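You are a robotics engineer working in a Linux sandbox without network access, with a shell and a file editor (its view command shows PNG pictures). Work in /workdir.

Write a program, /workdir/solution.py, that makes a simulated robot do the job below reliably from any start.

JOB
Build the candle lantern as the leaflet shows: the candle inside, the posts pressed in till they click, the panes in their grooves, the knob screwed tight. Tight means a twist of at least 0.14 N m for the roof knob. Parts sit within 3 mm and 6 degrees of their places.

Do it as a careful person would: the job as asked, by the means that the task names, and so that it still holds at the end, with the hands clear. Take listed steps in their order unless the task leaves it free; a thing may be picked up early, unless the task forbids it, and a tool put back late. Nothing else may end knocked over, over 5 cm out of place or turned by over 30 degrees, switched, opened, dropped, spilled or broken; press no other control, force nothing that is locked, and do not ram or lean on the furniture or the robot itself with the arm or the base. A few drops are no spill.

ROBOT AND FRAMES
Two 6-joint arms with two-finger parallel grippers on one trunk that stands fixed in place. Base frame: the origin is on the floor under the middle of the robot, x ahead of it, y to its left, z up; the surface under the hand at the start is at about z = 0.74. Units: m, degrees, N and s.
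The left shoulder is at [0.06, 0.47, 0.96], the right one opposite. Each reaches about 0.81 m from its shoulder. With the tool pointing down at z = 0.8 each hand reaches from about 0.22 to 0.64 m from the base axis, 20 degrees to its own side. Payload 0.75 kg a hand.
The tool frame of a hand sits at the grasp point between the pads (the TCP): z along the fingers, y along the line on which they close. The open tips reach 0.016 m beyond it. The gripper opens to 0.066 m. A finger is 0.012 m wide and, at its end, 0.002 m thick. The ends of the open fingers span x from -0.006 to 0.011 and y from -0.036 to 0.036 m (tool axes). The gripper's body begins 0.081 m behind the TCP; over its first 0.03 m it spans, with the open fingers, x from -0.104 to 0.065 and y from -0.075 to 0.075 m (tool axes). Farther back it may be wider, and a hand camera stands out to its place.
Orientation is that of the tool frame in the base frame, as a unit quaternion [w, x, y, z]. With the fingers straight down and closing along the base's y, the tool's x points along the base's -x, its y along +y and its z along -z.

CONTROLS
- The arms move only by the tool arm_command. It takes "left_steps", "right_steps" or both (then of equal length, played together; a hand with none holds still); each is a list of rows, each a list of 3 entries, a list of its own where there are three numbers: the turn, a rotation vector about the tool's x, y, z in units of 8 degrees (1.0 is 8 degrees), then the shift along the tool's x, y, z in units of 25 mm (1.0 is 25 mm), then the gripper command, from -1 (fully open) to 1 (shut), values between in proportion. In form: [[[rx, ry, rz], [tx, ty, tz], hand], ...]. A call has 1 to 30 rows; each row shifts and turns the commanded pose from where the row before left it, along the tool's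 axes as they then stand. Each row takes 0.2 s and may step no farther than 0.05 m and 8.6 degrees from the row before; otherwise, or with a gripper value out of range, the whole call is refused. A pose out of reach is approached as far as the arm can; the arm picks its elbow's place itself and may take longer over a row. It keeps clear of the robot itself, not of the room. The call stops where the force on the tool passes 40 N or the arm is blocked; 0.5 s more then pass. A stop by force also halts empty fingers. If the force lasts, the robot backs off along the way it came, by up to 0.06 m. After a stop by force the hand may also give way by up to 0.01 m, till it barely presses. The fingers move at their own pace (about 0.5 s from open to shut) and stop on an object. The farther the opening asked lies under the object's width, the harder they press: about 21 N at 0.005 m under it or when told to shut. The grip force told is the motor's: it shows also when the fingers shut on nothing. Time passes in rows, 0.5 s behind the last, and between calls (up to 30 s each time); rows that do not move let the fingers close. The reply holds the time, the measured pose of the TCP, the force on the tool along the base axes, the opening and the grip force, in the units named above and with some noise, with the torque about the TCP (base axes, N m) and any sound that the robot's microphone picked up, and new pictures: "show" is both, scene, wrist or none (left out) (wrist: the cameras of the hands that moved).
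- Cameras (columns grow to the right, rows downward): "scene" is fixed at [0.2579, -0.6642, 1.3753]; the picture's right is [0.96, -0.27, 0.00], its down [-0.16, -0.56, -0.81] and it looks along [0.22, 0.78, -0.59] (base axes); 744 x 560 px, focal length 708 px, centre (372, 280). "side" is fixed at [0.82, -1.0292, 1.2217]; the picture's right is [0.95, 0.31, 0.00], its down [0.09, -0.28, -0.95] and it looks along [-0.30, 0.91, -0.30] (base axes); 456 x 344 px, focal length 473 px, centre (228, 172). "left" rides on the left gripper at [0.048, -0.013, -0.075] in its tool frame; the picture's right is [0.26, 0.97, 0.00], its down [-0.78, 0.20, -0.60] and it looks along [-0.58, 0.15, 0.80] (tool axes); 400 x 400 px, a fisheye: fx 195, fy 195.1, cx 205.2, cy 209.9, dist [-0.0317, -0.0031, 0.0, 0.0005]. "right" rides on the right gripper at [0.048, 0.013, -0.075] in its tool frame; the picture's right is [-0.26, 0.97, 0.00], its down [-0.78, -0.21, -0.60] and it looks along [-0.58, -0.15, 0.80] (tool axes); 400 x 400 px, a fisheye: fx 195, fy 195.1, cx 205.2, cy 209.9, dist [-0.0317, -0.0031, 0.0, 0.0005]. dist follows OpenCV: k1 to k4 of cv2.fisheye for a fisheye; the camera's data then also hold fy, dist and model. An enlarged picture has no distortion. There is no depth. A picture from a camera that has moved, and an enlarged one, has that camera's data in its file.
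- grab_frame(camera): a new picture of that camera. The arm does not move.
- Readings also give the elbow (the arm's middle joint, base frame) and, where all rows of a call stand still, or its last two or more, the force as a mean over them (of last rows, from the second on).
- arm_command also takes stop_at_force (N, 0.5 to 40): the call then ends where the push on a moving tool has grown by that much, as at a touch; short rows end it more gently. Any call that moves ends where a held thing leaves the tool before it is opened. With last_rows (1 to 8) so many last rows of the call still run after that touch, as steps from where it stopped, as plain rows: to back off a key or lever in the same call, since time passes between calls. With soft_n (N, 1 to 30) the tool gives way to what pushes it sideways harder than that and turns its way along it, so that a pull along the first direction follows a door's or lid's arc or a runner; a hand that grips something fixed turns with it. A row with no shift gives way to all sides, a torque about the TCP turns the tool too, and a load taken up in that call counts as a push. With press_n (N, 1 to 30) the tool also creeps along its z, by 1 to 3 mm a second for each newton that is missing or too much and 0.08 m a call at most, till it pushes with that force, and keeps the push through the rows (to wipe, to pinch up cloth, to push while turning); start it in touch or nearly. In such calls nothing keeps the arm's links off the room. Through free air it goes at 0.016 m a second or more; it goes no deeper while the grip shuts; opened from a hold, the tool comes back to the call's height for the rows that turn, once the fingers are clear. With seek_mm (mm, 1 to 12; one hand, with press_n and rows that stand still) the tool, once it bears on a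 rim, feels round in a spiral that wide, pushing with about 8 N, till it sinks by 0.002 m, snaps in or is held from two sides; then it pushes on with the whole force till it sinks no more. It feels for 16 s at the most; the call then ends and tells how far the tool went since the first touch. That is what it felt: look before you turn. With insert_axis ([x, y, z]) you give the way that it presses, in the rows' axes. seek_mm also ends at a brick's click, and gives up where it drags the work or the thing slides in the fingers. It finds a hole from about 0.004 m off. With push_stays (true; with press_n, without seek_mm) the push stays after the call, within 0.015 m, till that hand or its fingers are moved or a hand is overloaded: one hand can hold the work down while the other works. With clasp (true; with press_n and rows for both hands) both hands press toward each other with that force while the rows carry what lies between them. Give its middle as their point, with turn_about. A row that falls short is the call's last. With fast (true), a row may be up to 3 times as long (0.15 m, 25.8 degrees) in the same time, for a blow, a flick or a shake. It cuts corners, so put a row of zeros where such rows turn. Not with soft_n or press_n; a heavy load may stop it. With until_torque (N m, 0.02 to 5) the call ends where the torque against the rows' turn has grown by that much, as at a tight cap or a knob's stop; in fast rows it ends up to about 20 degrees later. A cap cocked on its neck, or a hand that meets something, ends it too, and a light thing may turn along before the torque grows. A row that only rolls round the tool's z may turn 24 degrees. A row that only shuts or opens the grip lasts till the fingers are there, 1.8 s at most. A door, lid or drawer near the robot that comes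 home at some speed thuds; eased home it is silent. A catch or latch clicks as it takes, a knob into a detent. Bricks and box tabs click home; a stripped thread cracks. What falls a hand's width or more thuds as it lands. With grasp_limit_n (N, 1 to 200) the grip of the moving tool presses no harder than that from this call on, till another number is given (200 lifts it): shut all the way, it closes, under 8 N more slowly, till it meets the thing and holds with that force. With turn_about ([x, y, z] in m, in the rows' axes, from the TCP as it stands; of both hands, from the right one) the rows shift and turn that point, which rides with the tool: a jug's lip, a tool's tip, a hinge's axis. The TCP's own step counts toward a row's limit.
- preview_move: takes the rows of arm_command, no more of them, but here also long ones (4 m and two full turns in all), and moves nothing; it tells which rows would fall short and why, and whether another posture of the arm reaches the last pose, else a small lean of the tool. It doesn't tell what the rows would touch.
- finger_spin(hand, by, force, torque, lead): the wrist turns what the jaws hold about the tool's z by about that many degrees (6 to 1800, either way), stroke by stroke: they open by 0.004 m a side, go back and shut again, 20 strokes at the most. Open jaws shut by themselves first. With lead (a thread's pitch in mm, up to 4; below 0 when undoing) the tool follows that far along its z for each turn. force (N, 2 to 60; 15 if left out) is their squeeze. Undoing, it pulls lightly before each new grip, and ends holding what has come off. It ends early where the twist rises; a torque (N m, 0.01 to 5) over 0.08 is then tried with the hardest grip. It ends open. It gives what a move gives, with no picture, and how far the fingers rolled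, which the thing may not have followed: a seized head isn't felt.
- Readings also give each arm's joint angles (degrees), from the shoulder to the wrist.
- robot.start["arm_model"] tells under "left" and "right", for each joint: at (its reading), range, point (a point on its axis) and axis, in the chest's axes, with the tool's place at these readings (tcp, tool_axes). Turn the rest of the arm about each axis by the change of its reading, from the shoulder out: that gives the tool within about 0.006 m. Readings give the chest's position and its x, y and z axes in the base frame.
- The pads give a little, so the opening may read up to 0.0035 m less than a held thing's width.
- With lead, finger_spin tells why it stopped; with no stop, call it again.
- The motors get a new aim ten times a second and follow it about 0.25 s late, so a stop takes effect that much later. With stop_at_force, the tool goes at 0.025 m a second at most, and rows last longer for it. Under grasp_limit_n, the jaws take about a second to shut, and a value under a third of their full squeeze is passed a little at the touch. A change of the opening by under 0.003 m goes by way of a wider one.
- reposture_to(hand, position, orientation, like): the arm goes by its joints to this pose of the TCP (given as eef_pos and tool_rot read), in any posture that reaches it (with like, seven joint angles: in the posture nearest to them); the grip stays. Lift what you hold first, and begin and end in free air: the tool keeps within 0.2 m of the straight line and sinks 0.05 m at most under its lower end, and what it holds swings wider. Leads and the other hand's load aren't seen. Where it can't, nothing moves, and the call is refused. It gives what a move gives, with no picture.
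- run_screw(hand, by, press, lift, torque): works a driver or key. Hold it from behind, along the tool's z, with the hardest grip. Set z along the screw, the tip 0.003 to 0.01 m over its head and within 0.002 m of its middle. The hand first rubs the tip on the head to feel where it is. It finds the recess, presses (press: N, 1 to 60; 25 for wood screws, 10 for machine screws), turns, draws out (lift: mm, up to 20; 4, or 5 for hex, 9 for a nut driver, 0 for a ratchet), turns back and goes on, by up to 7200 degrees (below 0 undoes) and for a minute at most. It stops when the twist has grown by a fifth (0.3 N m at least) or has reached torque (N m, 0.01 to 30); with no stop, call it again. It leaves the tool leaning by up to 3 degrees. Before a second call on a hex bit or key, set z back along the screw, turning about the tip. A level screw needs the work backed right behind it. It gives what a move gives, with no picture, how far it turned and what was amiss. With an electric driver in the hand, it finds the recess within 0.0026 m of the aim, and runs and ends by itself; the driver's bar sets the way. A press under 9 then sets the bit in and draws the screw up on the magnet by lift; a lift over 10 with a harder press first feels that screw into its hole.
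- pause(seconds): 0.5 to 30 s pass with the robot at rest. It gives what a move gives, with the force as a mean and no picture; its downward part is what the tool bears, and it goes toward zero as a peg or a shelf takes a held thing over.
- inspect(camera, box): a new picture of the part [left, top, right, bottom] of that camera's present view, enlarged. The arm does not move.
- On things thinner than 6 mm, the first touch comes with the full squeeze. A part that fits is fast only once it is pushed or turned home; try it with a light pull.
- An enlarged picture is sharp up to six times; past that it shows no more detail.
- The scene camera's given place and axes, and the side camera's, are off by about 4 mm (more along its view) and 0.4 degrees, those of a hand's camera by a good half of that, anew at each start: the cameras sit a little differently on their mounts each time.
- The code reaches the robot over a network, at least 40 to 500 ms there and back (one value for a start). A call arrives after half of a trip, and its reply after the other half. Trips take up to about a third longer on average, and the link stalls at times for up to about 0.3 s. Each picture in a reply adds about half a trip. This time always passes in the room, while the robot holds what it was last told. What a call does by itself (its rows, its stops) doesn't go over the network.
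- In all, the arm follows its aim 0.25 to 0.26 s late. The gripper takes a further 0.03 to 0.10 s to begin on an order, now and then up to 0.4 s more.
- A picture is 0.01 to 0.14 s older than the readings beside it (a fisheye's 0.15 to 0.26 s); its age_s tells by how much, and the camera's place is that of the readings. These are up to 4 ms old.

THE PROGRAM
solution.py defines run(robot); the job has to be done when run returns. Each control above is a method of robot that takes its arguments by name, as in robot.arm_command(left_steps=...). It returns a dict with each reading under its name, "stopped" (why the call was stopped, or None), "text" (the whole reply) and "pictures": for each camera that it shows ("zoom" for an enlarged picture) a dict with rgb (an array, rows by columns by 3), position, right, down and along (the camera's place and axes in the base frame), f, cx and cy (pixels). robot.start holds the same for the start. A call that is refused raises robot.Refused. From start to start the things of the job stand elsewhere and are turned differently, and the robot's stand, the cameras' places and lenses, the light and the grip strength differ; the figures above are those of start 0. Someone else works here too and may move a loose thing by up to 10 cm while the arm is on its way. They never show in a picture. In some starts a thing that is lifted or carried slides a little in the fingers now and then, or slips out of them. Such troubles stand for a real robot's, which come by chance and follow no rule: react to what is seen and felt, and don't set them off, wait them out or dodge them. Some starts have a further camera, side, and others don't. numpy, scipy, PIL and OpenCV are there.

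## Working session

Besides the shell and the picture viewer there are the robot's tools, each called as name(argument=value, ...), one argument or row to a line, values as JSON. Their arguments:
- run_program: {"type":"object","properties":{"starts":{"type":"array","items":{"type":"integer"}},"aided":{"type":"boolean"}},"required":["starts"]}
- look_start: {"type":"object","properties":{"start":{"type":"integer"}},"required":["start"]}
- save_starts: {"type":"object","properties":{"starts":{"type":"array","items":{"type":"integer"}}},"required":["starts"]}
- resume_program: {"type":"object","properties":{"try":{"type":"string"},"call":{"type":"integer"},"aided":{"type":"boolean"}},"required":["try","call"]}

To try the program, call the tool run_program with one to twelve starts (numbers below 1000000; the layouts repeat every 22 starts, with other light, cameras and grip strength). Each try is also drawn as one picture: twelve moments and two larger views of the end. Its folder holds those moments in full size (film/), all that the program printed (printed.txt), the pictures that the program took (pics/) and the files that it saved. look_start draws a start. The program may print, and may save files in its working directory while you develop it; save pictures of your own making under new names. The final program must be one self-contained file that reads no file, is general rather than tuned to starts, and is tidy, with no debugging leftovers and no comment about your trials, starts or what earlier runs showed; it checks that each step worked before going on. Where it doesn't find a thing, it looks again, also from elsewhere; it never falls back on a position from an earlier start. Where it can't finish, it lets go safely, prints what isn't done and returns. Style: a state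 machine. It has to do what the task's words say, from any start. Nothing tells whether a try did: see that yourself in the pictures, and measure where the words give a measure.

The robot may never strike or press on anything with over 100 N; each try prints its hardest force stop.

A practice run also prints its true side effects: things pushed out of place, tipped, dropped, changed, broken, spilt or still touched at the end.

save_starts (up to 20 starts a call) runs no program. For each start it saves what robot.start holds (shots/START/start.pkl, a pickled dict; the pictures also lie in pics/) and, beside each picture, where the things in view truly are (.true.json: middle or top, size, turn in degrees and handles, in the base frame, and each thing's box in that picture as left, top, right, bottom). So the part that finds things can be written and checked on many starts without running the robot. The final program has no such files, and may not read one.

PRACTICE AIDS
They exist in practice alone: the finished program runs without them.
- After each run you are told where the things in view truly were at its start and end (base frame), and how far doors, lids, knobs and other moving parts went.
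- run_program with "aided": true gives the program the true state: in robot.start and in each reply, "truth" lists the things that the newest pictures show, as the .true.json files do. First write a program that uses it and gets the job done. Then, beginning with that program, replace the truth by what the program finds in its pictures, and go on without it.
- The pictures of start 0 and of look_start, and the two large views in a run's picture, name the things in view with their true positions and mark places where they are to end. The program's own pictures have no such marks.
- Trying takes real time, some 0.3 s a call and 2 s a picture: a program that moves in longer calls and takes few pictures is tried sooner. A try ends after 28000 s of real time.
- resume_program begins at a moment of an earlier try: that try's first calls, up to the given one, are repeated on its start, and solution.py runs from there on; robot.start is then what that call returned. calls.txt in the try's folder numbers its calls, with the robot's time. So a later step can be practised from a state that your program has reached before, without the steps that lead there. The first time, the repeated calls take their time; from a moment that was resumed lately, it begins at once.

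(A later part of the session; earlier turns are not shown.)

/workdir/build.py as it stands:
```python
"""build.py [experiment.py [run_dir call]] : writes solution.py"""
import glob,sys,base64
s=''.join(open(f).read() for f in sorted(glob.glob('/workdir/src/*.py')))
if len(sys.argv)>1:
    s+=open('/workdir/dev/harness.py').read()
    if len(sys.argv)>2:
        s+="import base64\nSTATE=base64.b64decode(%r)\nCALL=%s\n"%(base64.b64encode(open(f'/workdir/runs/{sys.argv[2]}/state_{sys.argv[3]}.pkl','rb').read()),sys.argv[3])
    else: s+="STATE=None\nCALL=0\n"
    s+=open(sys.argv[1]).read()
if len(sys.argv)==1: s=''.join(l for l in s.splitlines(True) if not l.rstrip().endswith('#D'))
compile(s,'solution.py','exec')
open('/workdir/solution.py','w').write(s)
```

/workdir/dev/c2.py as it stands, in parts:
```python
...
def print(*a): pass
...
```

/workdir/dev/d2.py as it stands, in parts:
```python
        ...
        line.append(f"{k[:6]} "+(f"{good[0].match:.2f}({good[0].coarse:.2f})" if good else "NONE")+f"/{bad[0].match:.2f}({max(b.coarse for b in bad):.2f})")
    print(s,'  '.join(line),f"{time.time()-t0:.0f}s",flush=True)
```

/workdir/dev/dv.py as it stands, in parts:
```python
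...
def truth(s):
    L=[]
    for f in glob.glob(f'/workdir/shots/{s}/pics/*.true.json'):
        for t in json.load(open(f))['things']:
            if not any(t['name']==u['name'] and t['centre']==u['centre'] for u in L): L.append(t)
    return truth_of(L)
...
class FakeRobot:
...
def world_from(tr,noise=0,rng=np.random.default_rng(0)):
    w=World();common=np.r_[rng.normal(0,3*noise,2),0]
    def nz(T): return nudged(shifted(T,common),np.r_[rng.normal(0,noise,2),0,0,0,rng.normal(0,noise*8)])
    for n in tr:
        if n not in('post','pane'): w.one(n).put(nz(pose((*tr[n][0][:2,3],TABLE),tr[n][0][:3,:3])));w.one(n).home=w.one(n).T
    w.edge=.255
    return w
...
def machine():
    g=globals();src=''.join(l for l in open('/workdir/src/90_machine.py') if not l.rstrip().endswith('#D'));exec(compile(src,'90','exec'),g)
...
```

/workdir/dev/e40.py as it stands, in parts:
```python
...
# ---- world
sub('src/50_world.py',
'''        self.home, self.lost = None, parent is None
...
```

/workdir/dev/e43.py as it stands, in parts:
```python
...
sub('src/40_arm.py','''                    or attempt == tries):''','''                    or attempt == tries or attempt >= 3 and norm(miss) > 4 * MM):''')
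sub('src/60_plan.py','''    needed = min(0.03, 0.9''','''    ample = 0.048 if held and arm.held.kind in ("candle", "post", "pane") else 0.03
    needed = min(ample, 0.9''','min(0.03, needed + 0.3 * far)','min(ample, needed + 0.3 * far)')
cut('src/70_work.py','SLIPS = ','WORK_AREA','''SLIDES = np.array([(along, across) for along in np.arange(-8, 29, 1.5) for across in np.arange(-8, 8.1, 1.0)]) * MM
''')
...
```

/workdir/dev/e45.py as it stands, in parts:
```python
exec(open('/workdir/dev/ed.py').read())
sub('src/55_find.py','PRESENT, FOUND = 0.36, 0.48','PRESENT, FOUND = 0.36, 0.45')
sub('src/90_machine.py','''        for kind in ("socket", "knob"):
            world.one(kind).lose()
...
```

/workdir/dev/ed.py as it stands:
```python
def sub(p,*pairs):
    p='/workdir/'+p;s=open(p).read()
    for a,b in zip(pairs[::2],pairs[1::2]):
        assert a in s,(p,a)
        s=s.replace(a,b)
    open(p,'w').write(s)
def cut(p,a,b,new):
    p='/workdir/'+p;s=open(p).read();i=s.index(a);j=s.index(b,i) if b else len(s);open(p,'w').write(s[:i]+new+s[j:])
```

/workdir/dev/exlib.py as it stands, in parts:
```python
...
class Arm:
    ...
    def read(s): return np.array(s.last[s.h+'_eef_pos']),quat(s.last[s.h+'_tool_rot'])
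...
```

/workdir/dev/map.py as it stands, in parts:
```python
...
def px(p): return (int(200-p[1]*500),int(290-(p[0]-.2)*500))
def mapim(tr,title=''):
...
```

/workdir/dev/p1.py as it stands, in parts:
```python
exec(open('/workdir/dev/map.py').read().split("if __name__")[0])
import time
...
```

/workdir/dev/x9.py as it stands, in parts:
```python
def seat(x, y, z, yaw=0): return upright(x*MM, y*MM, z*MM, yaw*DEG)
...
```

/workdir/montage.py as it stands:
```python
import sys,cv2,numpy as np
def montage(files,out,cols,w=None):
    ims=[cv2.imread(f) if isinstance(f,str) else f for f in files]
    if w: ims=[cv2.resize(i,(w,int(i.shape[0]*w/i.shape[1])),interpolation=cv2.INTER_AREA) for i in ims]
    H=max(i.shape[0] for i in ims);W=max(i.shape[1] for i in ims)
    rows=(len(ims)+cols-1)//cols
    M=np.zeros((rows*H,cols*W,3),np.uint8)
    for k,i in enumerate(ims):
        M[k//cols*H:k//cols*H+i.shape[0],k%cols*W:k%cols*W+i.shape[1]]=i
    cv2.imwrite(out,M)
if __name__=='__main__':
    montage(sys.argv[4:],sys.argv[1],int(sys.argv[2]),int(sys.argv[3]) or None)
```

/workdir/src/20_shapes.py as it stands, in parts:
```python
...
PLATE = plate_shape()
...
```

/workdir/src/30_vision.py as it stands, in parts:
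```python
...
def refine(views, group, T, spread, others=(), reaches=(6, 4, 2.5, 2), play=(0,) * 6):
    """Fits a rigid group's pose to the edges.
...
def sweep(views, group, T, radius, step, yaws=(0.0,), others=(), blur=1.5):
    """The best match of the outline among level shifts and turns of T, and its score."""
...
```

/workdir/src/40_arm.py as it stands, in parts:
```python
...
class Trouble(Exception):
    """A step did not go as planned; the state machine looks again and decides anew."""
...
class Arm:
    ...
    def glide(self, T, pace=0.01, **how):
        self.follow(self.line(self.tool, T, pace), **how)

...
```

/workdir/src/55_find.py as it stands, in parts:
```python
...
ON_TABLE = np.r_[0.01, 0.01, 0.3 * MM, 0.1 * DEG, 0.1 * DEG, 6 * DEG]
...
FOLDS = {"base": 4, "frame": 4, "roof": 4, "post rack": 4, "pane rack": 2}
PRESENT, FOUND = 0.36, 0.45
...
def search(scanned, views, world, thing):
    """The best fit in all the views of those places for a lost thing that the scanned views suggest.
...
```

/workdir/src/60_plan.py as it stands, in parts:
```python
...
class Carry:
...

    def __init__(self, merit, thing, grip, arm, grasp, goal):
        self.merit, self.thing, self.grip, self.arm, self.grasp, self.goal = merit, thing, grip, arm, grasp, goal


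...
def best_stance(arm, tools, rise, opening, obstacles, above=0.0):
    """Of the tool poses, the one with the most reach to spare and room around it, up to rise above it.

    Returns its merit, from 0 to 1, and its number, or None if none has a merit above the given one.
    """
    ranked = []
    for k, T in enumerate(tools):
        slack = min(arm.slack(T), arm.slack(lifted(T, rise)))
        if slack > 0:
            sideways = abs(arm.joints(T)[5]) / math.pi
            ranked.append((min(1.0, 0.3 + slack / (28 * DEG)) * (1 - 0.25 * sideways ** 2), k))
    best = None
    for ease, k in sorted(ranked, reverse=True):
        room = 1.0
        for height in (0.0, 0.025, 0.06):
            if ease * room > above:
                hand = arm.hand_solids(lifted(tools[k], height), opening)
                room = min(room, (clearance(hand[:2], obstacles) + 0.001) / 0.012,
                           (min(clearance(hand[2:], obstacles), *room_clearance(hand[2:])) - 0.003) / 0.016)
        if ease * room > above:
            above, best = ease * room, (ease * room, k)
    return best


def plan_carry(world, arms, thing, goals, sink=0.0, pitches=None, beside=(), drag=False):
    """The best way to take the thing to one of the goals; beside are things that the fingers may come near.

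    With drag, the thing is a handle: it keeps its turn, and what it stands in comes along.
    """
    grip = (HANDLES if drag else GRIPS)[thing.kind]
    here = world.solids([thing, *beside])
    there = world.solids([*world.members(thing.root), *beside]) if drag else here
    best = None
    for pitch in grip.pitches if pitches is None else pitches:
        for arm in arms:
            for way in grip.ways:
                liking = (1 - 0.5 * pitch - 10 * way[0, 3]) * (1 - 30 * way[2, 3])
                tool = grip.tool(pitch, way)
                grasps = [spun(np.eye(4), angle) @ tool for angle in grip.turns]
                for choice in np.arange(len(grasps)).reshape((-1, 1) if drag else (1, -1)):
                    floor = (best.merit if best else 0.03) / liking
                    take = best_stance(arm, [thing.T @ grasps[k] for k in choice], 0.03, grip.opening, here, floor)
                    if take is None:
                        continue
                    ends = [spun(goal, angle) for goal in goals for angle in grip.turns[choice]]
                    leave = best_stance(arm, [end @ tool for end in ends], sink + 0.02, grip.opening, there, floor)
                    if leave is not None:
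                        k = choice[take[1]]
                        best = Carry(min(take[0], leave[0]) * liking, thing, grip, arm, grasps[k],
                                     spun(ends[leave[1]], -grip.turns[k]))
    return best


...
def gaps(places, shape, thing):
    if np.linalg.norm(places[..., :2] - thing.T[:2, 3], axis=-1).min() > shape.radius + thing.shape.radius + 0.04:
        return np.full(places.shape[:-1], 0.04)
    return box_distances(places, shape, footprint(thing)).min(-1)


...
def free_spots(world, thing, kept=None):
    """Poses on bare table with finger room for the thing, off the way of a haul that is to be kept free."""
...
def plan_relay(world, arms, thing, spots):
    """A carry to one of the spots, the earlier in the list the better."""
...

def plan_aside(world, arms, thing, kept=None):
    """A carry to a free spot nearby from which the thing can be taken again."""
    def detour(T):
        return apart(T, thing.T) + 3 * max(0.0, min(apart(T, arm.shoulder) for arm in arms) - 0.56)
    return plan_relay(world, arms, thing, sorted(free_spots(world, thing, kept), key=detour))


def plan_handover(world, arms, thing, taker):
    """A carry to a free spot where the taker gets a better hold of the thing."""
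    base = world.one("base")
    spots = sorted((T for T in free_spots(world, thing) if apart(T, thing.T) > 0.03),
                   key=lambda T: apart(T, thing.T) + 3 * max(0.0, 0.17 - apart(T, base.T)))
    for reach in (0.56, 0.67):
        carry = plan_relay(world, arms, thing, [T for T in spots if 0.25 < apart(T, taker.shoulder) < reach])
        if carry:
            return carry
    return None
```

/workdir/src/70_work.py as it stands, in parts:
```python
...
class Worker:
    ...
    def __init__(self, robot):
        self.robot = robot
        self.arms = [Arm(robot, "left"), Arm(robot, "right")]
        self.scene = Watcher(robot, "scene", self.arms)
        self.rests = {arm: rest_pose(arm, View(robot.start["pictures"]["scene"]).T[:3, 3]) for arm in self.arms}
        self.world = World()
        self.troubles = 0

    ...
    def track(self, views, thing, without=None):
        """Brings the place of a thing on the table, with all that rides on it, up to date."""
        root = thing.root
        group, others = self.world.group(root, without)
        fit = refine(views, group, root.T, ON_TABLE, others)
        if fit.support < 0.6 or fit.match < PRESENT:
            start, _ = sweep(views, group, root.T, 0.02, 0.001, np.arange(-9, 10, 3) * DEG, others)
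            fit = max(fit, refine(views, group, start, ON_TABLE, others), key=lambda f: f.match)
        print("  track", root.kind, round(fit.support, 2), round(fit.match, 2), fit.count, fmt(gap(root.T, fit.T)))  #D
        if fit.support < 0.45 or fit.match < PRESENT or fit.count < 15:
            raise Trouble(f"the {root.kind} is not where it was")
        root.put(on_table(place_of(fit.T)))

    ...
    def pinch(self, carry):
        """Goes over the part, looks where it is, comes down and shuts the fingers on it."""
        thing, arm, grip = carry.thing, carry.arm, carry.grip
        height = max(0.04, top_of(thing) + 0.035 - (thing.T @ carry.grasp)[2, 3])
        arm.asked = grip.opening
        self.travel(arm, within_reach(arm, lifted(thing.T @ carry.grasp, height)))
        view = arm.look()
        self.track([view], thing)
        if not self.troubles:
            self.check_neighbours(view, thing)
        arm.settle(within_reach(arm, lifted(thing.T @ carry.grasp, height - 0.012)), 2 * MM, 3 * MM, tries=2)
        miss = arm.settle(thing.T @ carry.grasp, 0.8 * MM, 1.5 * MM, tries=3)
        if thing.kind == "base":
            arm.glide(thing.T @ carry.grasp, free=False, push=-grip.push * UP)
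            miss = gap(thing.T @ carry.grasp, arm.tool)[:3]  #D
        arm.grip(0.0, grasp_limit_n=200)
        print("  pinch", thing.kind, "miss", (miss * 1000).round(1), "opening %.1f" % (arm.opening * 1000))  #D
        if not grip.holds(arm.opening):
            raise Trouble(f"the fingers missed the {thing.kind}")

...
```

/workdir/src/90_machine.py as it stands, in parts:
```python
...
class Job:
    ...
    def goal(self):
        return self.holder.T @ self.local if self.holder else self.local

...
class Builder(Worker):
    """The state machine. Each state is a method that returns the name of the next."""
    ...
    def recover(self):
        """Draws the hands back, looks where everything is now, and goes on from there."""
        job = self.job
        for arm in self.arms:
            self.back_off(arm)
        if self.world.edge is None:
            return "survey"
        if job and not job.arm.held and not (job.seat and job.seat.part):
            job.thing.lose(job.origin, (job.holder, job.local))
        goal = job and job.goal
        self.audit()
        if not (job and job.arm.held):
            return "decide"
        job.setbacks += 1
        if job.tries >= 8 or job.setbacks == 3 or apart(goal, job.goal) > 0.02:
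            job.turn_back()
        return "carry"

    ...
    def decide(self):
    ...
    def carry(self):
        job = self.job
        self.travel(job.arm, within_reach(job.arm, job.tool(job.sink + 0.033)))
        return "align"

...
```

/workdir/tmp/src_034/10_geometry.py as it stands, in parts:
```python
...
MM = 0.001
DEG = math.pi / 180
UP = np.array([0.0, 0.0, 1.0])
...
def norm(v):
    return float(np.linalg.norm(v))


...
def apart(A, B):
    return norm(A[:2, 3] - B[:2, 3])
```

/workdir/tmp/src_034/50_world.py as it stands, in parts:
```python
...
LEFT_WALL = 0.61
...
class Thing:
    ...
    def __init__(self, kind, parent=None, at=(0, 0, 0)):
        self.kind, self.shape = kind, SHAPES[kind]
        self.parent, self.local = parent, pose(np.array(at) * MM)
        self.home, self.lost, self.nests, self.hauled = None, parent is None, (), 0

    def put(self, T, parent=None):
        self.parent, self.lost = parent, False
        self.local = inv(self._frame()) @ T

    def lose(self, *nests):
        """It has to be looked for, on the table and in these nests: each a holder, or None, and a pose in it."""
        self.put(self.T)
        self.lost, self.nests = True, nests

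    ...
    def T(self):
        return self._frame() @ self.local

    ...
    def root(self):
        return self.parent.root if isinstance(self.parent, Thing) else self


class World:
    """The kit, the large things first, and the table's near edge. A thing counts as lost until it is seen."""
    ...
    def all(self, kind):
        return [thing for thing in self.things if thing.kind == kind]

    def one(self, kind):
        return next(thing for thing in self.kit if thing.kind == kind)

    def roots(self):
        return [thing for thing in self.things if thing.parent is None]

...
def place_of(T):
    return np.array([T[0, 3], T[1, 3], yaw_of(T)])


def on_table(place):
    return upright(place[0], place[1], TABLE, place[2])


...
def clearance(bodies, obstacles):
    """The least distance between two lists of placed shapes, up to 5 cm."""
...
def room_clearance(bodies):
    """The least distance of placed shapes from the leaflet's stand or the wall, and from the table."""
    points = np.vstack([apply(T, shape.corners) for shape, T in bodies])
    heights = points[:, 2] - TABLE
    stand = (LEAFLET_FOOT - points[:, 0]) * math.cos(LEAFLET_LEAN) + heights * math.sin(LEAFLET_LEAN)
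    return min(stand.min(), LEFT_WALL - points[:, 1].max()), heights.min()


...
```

```bash
cd /workdir && cat > tmp/e.py <<'E'
exec(open('/workdir/dev/ed.py').read())
sub('src/50_world.py','''    """The least distance of placed shapes from the leaflet's stand or the wall, and from the table."""''',
'''    """The least distance of placed shapes from the leaflet's stand, the wall, the table or the robot's own plate."""''',
'''    return min(stand.min(), LEFT_WALL - points[:, 1].max()), heights.min()
''','''    return min(stand.min(), LEFT_WALL - points[:, 1].max(), heights.min(), clearance(bodies, [(PLATE, np.eye(4))]) - 0.008)
''','''self.home, self.lost, self.nests, self.hauled = None, parent is None, (), 0
''','''self.home, self.lost, self.nests = None, parent is None, ()
        self.hauled, self.failures = 0, []
''')
sub('src/60_plan.py','*room_clearance(','room_clearance(',
'''    def __init__(self, merit, thing, grip, arm, grasp, goal):
        self.merit, self.thing, self.grip, self.arm, self.grasp, self.goal = merit, thing, grip, arm, grasp, goal
''','''    def __init__(self, merit, thing, grip, arm, pitch, grasp, goal):
        self.merit, self.thing, self.grip = merit, thing, grip
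        self.arm, self.pitch, self.grasp, self.goal = arm, pitch, grasp, goal
''','thing, grip, arm, grasps[k],','thing, grip, arm, pitch, grasps[k],',
'(1 - 30 * way[2, 3])','(1 - 30 * way[2, 3]) * 0.75 ** thing.failures.count((arm, pitch))')
sub('src/90_machine.py','''            job.thing.lose(job.origin, (job.holder, job.local))
''','''            job.thing.lose(job.origin, (job.holder, job.local))
            job.thing.failures.append((job.arm, job.carry.pitch))
''')
sub('src/70_work.py','''        if thing.kind == "base":
            arm.glide(''','''        if norm(miss) > 6 * MM:
            raise Trouble(f"the hand does not get to the {thing.kind}")
        if thing.kind == "base":
            arm.glide(''','''        if fit.support < 0.6 or fit.match < PRESENT:
            start, _ = sweep(views, group, root.T, 0.02, 0.001, np.arange(-9, 10, 3) * DEG, others)
            fit = max(fit, refine(views, group, start, ON_TABLE, others), key=lambda f: f.match)
''','''        for _ in range(2):
            if fit.support < 0.6 or fit.match < PRESENT:
                start, _ = sweep(views, group, fit.T, 0.02, 0.001, np.arange(-9, 10, 3) * DEG, others)
                fit = max(fit, refine(views, group, start, ON_TABLE, others), key=lambda f: f.match)
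''')
E
python3 tmp/e.py; grep -n "room_clearance" src/*.py; grep -h "pinch" runs/03[46]*/log.txt | python3 -c "
import sys,re,numpy as np
a=[(l.split()[1],np.linalg.norm([float(x) for x in re.search(r'\[(.*?)\]',l)[1].split()])) for l in sys.stdin]
print(len(a),sorted([(round(m,1),k) for k,m in a])[-12:])"; (python3 dev/p1.py 0 > tmp/o1 2>&1 & python3 dev/p1.py 1 > tmp/o2 2>&1; wait); cat tmp/o1 tmp/o2 | sed 's/([^)]*)//g' | sort -n
```

```text
src/50_world.py:112:def room_clearance(bodies):
src/60_plan.py:81:                           (min(clearance(hand[2:], obstacles), room_clearance(hand[2:])) - 0.003) / 0.016)
src/60_plan.py:135:        return min(clearance(bodies, obstacles), room_clearance(bodies))
254 [(np.float64(2.6), 'roof'), (np.float64(2.7), 'base'), (np.float64(2.7), 'frame'), (np.float64(2.8), 'pane'), (np.float64(2.8), 'socket'), (np.float64(3.1), 'frame'), (np.float64(3.2), 'pane'), (np.float64(3.6), 'knob'), (np.float64(3.9), 'base'), (np.float64(4.2), 'pane'), (np.float64(5.0), 'pane'), (np.float64(38.0), 'knob')]
0 aside candle 0.95l; base [-66,37,-15] 0.88l; pane rack [-18,0,12] 0.61l | 81 96 89 99 99 98 64 64 67 35 91 59 hop0.49l K0.86l 9s
1 aside socket 0.92r; base [-153,18,0] 0.59l | 91 89 90 99 99 99 63 79 93 82 99 72 hop0.14r hop0.21l K0.49l 6s
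2 base [-62,26,30] 0.96l; pane rack [-12,6,6] 0.61l | 77 74 90 99 99 99 61 87 64 35 80 71 hop0.14l K0.95l 4s
3 aside socket 0.85l; base [-120,-37,15] 0.83l | 85 79 90 99 99 99 55 86 92 63 90 63 hop0.34l K0.83l 7s
4  | 63 79 89 99 99 99 81 91 84 46 89 80 hop0.41l K0.79l 1s
5 base [-65,50,45] 0.78l; pane rack [-24,12,9] 0.60l | 74 67 83 99 99 99 31 65 91 62 69 40 K0.42l 6s
6 post rack [-19,32,0] 0.99l; aside socket 0.95l; base [-54,56,0] 0.69l; pane rack [-24,24,21] 0.60l | 99 82 83 99 99 99 30 65 65 35 67 58 hop0.91r K0.94l 5s
7 aside socket 0.90r; base [-75,-3,-15] 0.94r; pane rack [-30,12,21] 0.56l | 91 99 75 99 99 99 33 43 60 35 99 50 hop0.37l hop0.39r K0.81r 9s
8 pane rack [-18,0,9] 0.59l | 68 35 77 99 99 99 51 60 91 64 80 71 hop0.60r K0.89l 1s
9 post rack [-32,19,0] 0.99l; aside socket 0.82l; base [-229,-44,0] 0.35l; pane rack [-12,0,9] 0.61l | 87 87 76 99 99 99 34 42 75 38 99 73 K1.00r 5s
10 post rack [0,37,0] 0.99l; aside candle 1.00l; aside socket 0.95l; base [-163,55,15] 0.28l; pane rack [-30,0,15] 0.59l | 90 99 89 99 99 99 64 91 91 62 70 66 hop0.97r K0.83l 5s
11 base [-87,44,0] 0.69l | 99 77 91 99 99 99 49 86 89 49 67 71 hop0.34l K0.80l 5s
12 base [-82,64,-30] 0.51r | 52 91 90 99 99 99 56 81 91 64 67 59 hop0.39l K0.80l 2s
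13 aside knob 0.97l; base [-126,-20,0] 0.87l | 91 66 89 99 99 99 64 89 91 94 74 73 knob! 2s
14 aside candle 0.86l; base [-144,-1,-15] 0.76l; pane rack [-12,0,9] 0.61l | 85 86 90 99 99 99 64 78 58 34 99 76 hop0.08l K0.91l 10s
15 post rack [-37,0,0] 0.99l; aside candle 0.95l; base [-157,12,0] 0.72l; pane rack [-36,6,21] 0.47l | 91 95 89 99 99 99 64 65 41 15 97 59 hop0.35l K0.95l 4s
16 post rack [0,37,0] 1.00l; aside socket 0.89r; base [-239,-32,-45] 0.29r | 99 99 86 97 99 99 24 65 92 63 99 72 hop0.63l hop0.24r K0.79r 6s
17 base [-27,74,30] 0.86l | 99 89 89 99 99 99 45 92 73 63 65 59 hop0.47l K1.00l 2s
18 base [-75,67,0] 0.69l; pane rack [-18,12,-12] 0.59l | 99 57 90 99 99 99 47 90 90 63 68 56 K0.97l 8s
19 post rack [0,37,0] 1.00l; aside knob 0.96r; base [-207,-31,0] 0.50l | 95 91 91 99 99 99 43 75 93 79 98 73 hop0.57r hop0.68r hop0.25l K0.43l 5s
```

```bash
cd /workdir && cat > tmp/e.py <<'E'
exec(open('/workdir/dev/ed.py').read())
cut('src/60_plan.py','def plan_aside(','def plan_handover','''def plan_aside(world, arms, thing, kept):
    """A carry out of the way of a haul, to a free spot nearby from which the thing can be taken again later."""
    site = kept.goal if kept.thing.kind == "base" else world.one("base").T
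    room = 0.0 if thing.kind in ("socket", "candle") else 0.18

    def detour(T):
        far = min(apart(T, arm.shoulder) for arm in arms)
        return apart(T, thing.T) + 3 * (max(0.0, far - 0.56) + max(0.0, room - apart(T, site)) + max(0.0, 0.29 - T[0, 3]))
    return plan_relay(world, arms, thing, sorted(free_spots(world, thing, kept), key=detour))


''')
E
python3 tmp/e.py; (python3 dev/p1.py 0 > tmp/o1 2>&1 & python3 dev/p1.py 1 > tmp/o2 2>&1; wait); cat tmp/o1 tmp/o2 | sed 's/([^)]*)//g' | sort -n | grep "aside\|!"; sed -n 1,30p dev/map.py
```

```text
0 aside candle 0.95l; base [-66,37,-15] 0.88l; pane rack [-18,0,12] 0.61l | 81 96 89 99 99 98 64 64 67 35 91 59 hop0.49l K0.86l 9s
1 aside socket 0.92r; base [-153,18,0] 0.59l | 91 89 90 99 99 99 63 79 93 82 99 72 hop0.14r hop0.21l K0.49l 6s
3 aside socket 0.85l; base [-120,-37,15] 0.83l | 85 79 90 99 99 99 55 86 92 63 90 63 hop0.34l K0.83l 6s
6 post rack [-19,32,0] 0.99l; aside socket 0.95l; base [-54,56,0] 0.69l; pane rack [-24,24,21] 0.60l | 99 82 83 99 99 99 30 65 65 35 67 58 hop0.91r K0.94l 5s
7 aside socket 0.90r; base [-75,-3,-15] 0.94r; pane rack [-30,12,21] 0.56l | 91 99 75 99 99 99 33 43 60 35 99 50 hop0.37l hop0.39r K0.81r 9s
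9 post rack [-32,19,0] 0.99l; aside socket 0.82l; base [-229,-44,0] 0.35l; pane rack [-12,0,9] 0.61l | 87 87 76 99 99 99 34 42 75 38 99 73 K1.00r 5s
10 post rack [0,37,0] 0.99l; aside candle 1.00l; aside socket 0.95l; base [-163,55,15] 0.28l; pane rack [-30,0,15] 0.59l | 90 99 89 99 99 99 64 91 91 62 70 66 hop0.97r K0.83l 5s
13 aside knob 0.80l; base [-126,-20,0] 0.87l | 91 66 89 99 99 99 64 89 91 94 74 73 K0.93l 2s
14 aside candle 0.86l; base [-144,-1,-15] 0.76l; pane rack [-12,0,9] 0.61l | 85 86 90 99 99 99 64 78 58 34 99 76 hop0.08l K0.91l 10s
15 post rack [-37,0,0] 0.99l; aside candle 0.95l; base [-157,12,0] 0.72l; pane rack [-36,6,21] 0.47l | 91 95 89 99 99 99 64 65 41 15 97 59 hop0.35l K0.95l 4s
16 post rack [0,37,0] 1.00l; aside socket 0.89r; base [-239,-32,-45] 0.29r | 99 99 86 97 99 99 24 65 92 63 99 72 hop0.63l hop0.24r K0.79r 6s
19 post rack [0,37,0] 1.00l; aside knob 0.96r; base [-207,-31,0] 0.50l | 95 91 91 99 99 99 43 75 93 79 98 73 hop0.66r hop0.25l K0.43l 5s
exec(open('/workdir/dev/dv.py').read())
HALF={'base':(66,66),'frame':(55,55),'roof':(58,58),'post rack':(52,52),'pane rack':(52,78),'post':(9,9),'pane':(38.5,1.5)}
RAD={'socket':23,'candle':19.5,'knob':13.3}
COL={'base':(60,60,60),'frame':(40,110,200),'roof':(60,140,40),'post rack':(120,170,200),'pane rack':(120,170,200),'post':(20,60,110),'pane':(0,160,255),'socket':(0,190,220),'candle':(0,0,220),'knob':(200,0,200)}
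def px(p): return (int(200-p[1]*500),int(290-(p[0]-.2)*500))
def mapim(tr,title=''):
    im=np.full((300,400,3),255,np.uint8)
    for sg in (1,-1):
        for r,c in ((.55,(200,200,255)),(.68,(220,220,220))): cv2.circle(im,px((.06,.47*sg)),int(r*500),c,1)
    cv2.line(im,px((.25,1)),px((.25,-1)),(0,0,0));cv2.line(im,px((.7,1)),px((.7,-1)),(0,0,0))
    for n in ('post rack','pane rack','base','frame','roof','post','pane','socket','candle','knob'):
        for T in tr.get(n,[]):
            if n in RAD: cv2.circle(im,px(T[:2,3]),int(RAD[n]/2),COL[n],-1)
            else: cv2.fillConvexPoly(im,np.array([px(apply(T,np.array([sx*HALF[n][0],sy*HALF[n][1],0])*MM)) for sx,sy in CORNERS]),COL[n])
    cv2.putText(im,title,(5,20),0,.6,(0,0,0));return im
if __name__=='__main__':
    montage([mapim(truth(s),str(s)) for s in range(20)],'tmp/a.png',5)
    for s in range(20):
        L={t['name']:t for f in glob.glob(f'shots/{s}/pics/*.true.json') for t in json.load(open(f))['things'] if t['name'] not in NAMES}
        if s<3: print(s,[(n,t['centre'],t['size'],t['yaw']) for n,t in L.items()])
    v=load('shots/0/pics/000_scene');print(v.on_level(np.array([[476,211],[605,376],[730,348],[243,500],[196,170]]),.74))
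    a=v.on_level(np.array([476.,211]),.74);d=v.rays(np.array([578.,55]));print(v.T[:3,3]+d*(a[1]-v.T[1,3])/d[1])
```

```bash
cd /workdir && cat > tmp/q.py <<'E'
exec(open('/workdir/dev/dv.py').read())
T=[truth(s) for s in range(20)]
K=['base','frame','roof','post rack','pane rack','candle','socket','knob']
for k in K:
    a=np.array([place_of(t[k][0]) for t in T]);a[:,2]/=DEG;print(k,a.min(0).round(3),a.max(0).round(3),np.sort(a[:,2]).round() if k in FOLDS else '')
m={}
for t in T:
    W=world_from(t)
    for a in W.roots():
        for b in W.roots():
            if a.kind<b.kind:
                g=gaps(place_of(a.T)[None],a.shape,b)[0];m.setdefault((a.kind,b.kind),[]).append(g)
print({k:round(min(v)*1000) for k,v in m.items()})
E
python3 tmp/q.py
```

```text
base [   0.364   -0.007 -180.   ] [  0.573   0.1   178.   ] [-180. -151. -136. -107. -102.  -98.  -96.  -91.  -84.  -77.  -40.   -6.    4.    8.   17.   68.   94.  111.  176.  178.]
frame [   0.346   -0.199 -175.   ] [  0.48   -0.083 112.   ] [-175. -114. -105. -100.  -96.  -93.  -88.  -86.  -86.  -81.  -81.  -79.  -77.   -1.    4.   41.   81.   84.  103.  112.]
roof [   0.515   -0.193 -163.   ] [  0.657  -0.075 175.   ] [-163. -160. -100.  -94.  -93.  -90.  -90.  -89.  -88.  -87.  -86.  -86.  -86.  -86.  -79.  -75.   71.   91.   92.  175.]
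post rack [   0.327    0.117 -125.   ] [  0.447   0.241 -54.   ] [-125. -125. -109. -101.  -99.  -98.  -93.  -91.  -90.  -90.  -87.  -87.  -84.  -81.  -80.  -75.  -72.  -72.  -65.  -54.]
pane rack [   0.498    0.157 -119.   ] [  0.606   0.268 -65.   ] [-119. -109. -109. -106. -104.  -97.  -97.  -96.  -95.  -94.  -93.  -92.  -87.  -86.  -82.  -78.  -76.  -71.  -66.  -65.]
candle [   0.295   -0.246 -125.   ] [  0.586   0.232 172.   ] 
socket [   0.285   -0.21  -180.   ] [  0.506   0.104 171.   ] 
knob [   0.287   -0.24  -161.   ] [  0.68    0.317 180.   ] 
{('base', 'frame'): 21, ('base', 'roof'): 21, ('base', 'post rack'): 17, ('base', 'pane rack'): 21, ('base', 'candle'): 33, ('base', 'socket'): 35, ('base', 'knob'): 35, ('frame', 'roof'): 15, ('frame', 'post rack'): 40, ('frame', 'pane rack'): 40, ('frame', 'socket'): 33, ('frame', 'knob'): 37, ('roof', 'socket'): 40, ('post rack', 'roof'): 40, ('post rack', 'socket'): 35, ('pane rack', 'roof'): 40, ('pane rack', 'post rack'): 20, ('pane rack', 'socket'): 40, ('candle', 'frame'): 19, ('candle', 'roof'): 22, ('candle', 'post rack'): 40, ('candle', 'pane rack'): 40, ('candle', 'socket'): 22, ('candle', 'knob'): 40, ('knob', 'roof'): 28, ('knob', 'post rack'): 36, ('knob', 'pane rack'): 26, ('knob', 'socket'): 34}
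```

```bash
cd /workdir && cat > dev/p2.py <<'E'
"""planner fuzz on synthetic layouts, through the machine's own decide()"""
exec(open('/workdir/dev/map.py').read().split("if __name__")[0]);machine()
import time
BOX={'base':(.36,.575,-.01,.10,None),'frame':(.345,.48,-.2,-.08,None),'roof':(.515,.66,-.195,-.075,None),'post rack':(.325,.45,.115,.245,(-125,-54)),'pane rack':(.495,.61,.155,.27,(-120,-62)),'candle':(.29,.62,-.25,.25,None),'socket':(.285,.60,-.22,.25,None),'knob':(.285,.68,-.245,.32,None)}
def layout(seed):
    rng=np.random.default_rng(seed)
    while True:
        W=World();W.edge=.25
        for k,(x0,x1,y0,y1,yw) in BOX.items():
            t=W.one(k)
            for _ in range(40):
                p=np.array([rng.uniform(x0,x1),rng.uniform(y0,y1),rng.uniform(*(yw or (-180,180)))*DEG])
                if all(gaps(p[None],t.shape,o)[0]>(.018 if k in FOLDS else .028) and apart(on_table(p),o.T)>.06 for o in W.roots()): t.put(on_table(p));t.home=t.T;break
            else: break
        else: return W
def play(W,s):
    b=Builder(FakeRobot(0));b.world=W;log=[];ms=[];low=1;paths=[]
    for it in range(60):
        try: st=b.decide()
        except Trouble as e: return False,log,ms+[str(e)],paths
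        if st=='inspect': return True,log,ms,paths
        if st=='give_up': return False,log,ms+['GIVE UP'],paths
        if st=='drag':
            h=b.haul;h.thing.hauled+=1;log.append(f"{h.thing.kind} {h.carry.merit:.2f}{h.carry.arm.name[0]}");h.thing.put(h.goal);paths.append(h.way[:,:2]);continue
        j=b.job;m=j.carry.merit
        if not j.seat: paths.append(np.array([j.thing.T[:2,3],j.goal[:2,3]]))
        if not j.seat or m<.25: ms.append(f"{j.thing.kind}{'' if j.seat else '>'}{m:.2f}{j.arm.name[0]}")
        j.thing.put(j.goal,j.holder)
        if j.seat: j.seat.part=j.thing
def tr_of(W):
    d={}
    for t in W.things: d.setdefault(t.kind,[]).append(t.T)
    return d
if __name__=='__main__':
  for s in map(int,sys.argv[1:]):
    W=layout(s) if s>=100 else world_from(truth(s));t0=time.time();im0=mapim(tr_of(W),str(s));ok,log,ms,paths=play(W,s);im=mapim(tr_of(W),str(s))
    for p in paths: cv2.polylines(im,[np.array([px(q) for q in p])],False,(255,0,0),2)
    cv2.imwrite(f'tmp/fz/{s}.png',np.hstack([im0,im]))
    print(s,'ok' if ok else 'FAIL','; '.join(log),'|',' '.join(ms),f"{time.time()-t0:.0f}s",flush=True)
E
mkdir -p tmp/fz; timeout 100 python3 dev/p2.py 100 101; python3 build.py dev/y2.py; (nohup python3 dev/p2.py $(seq 102 180) > tmp/fz/log1 2>&1 &)
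```

```text
100 ok base 0.58l; pane rack 0.61l | knob>1.00r 8s
101 ok base 0.41l; pane rack 0.60l | candle>1.00l knob>0.82r knob>0.74r 23s
```

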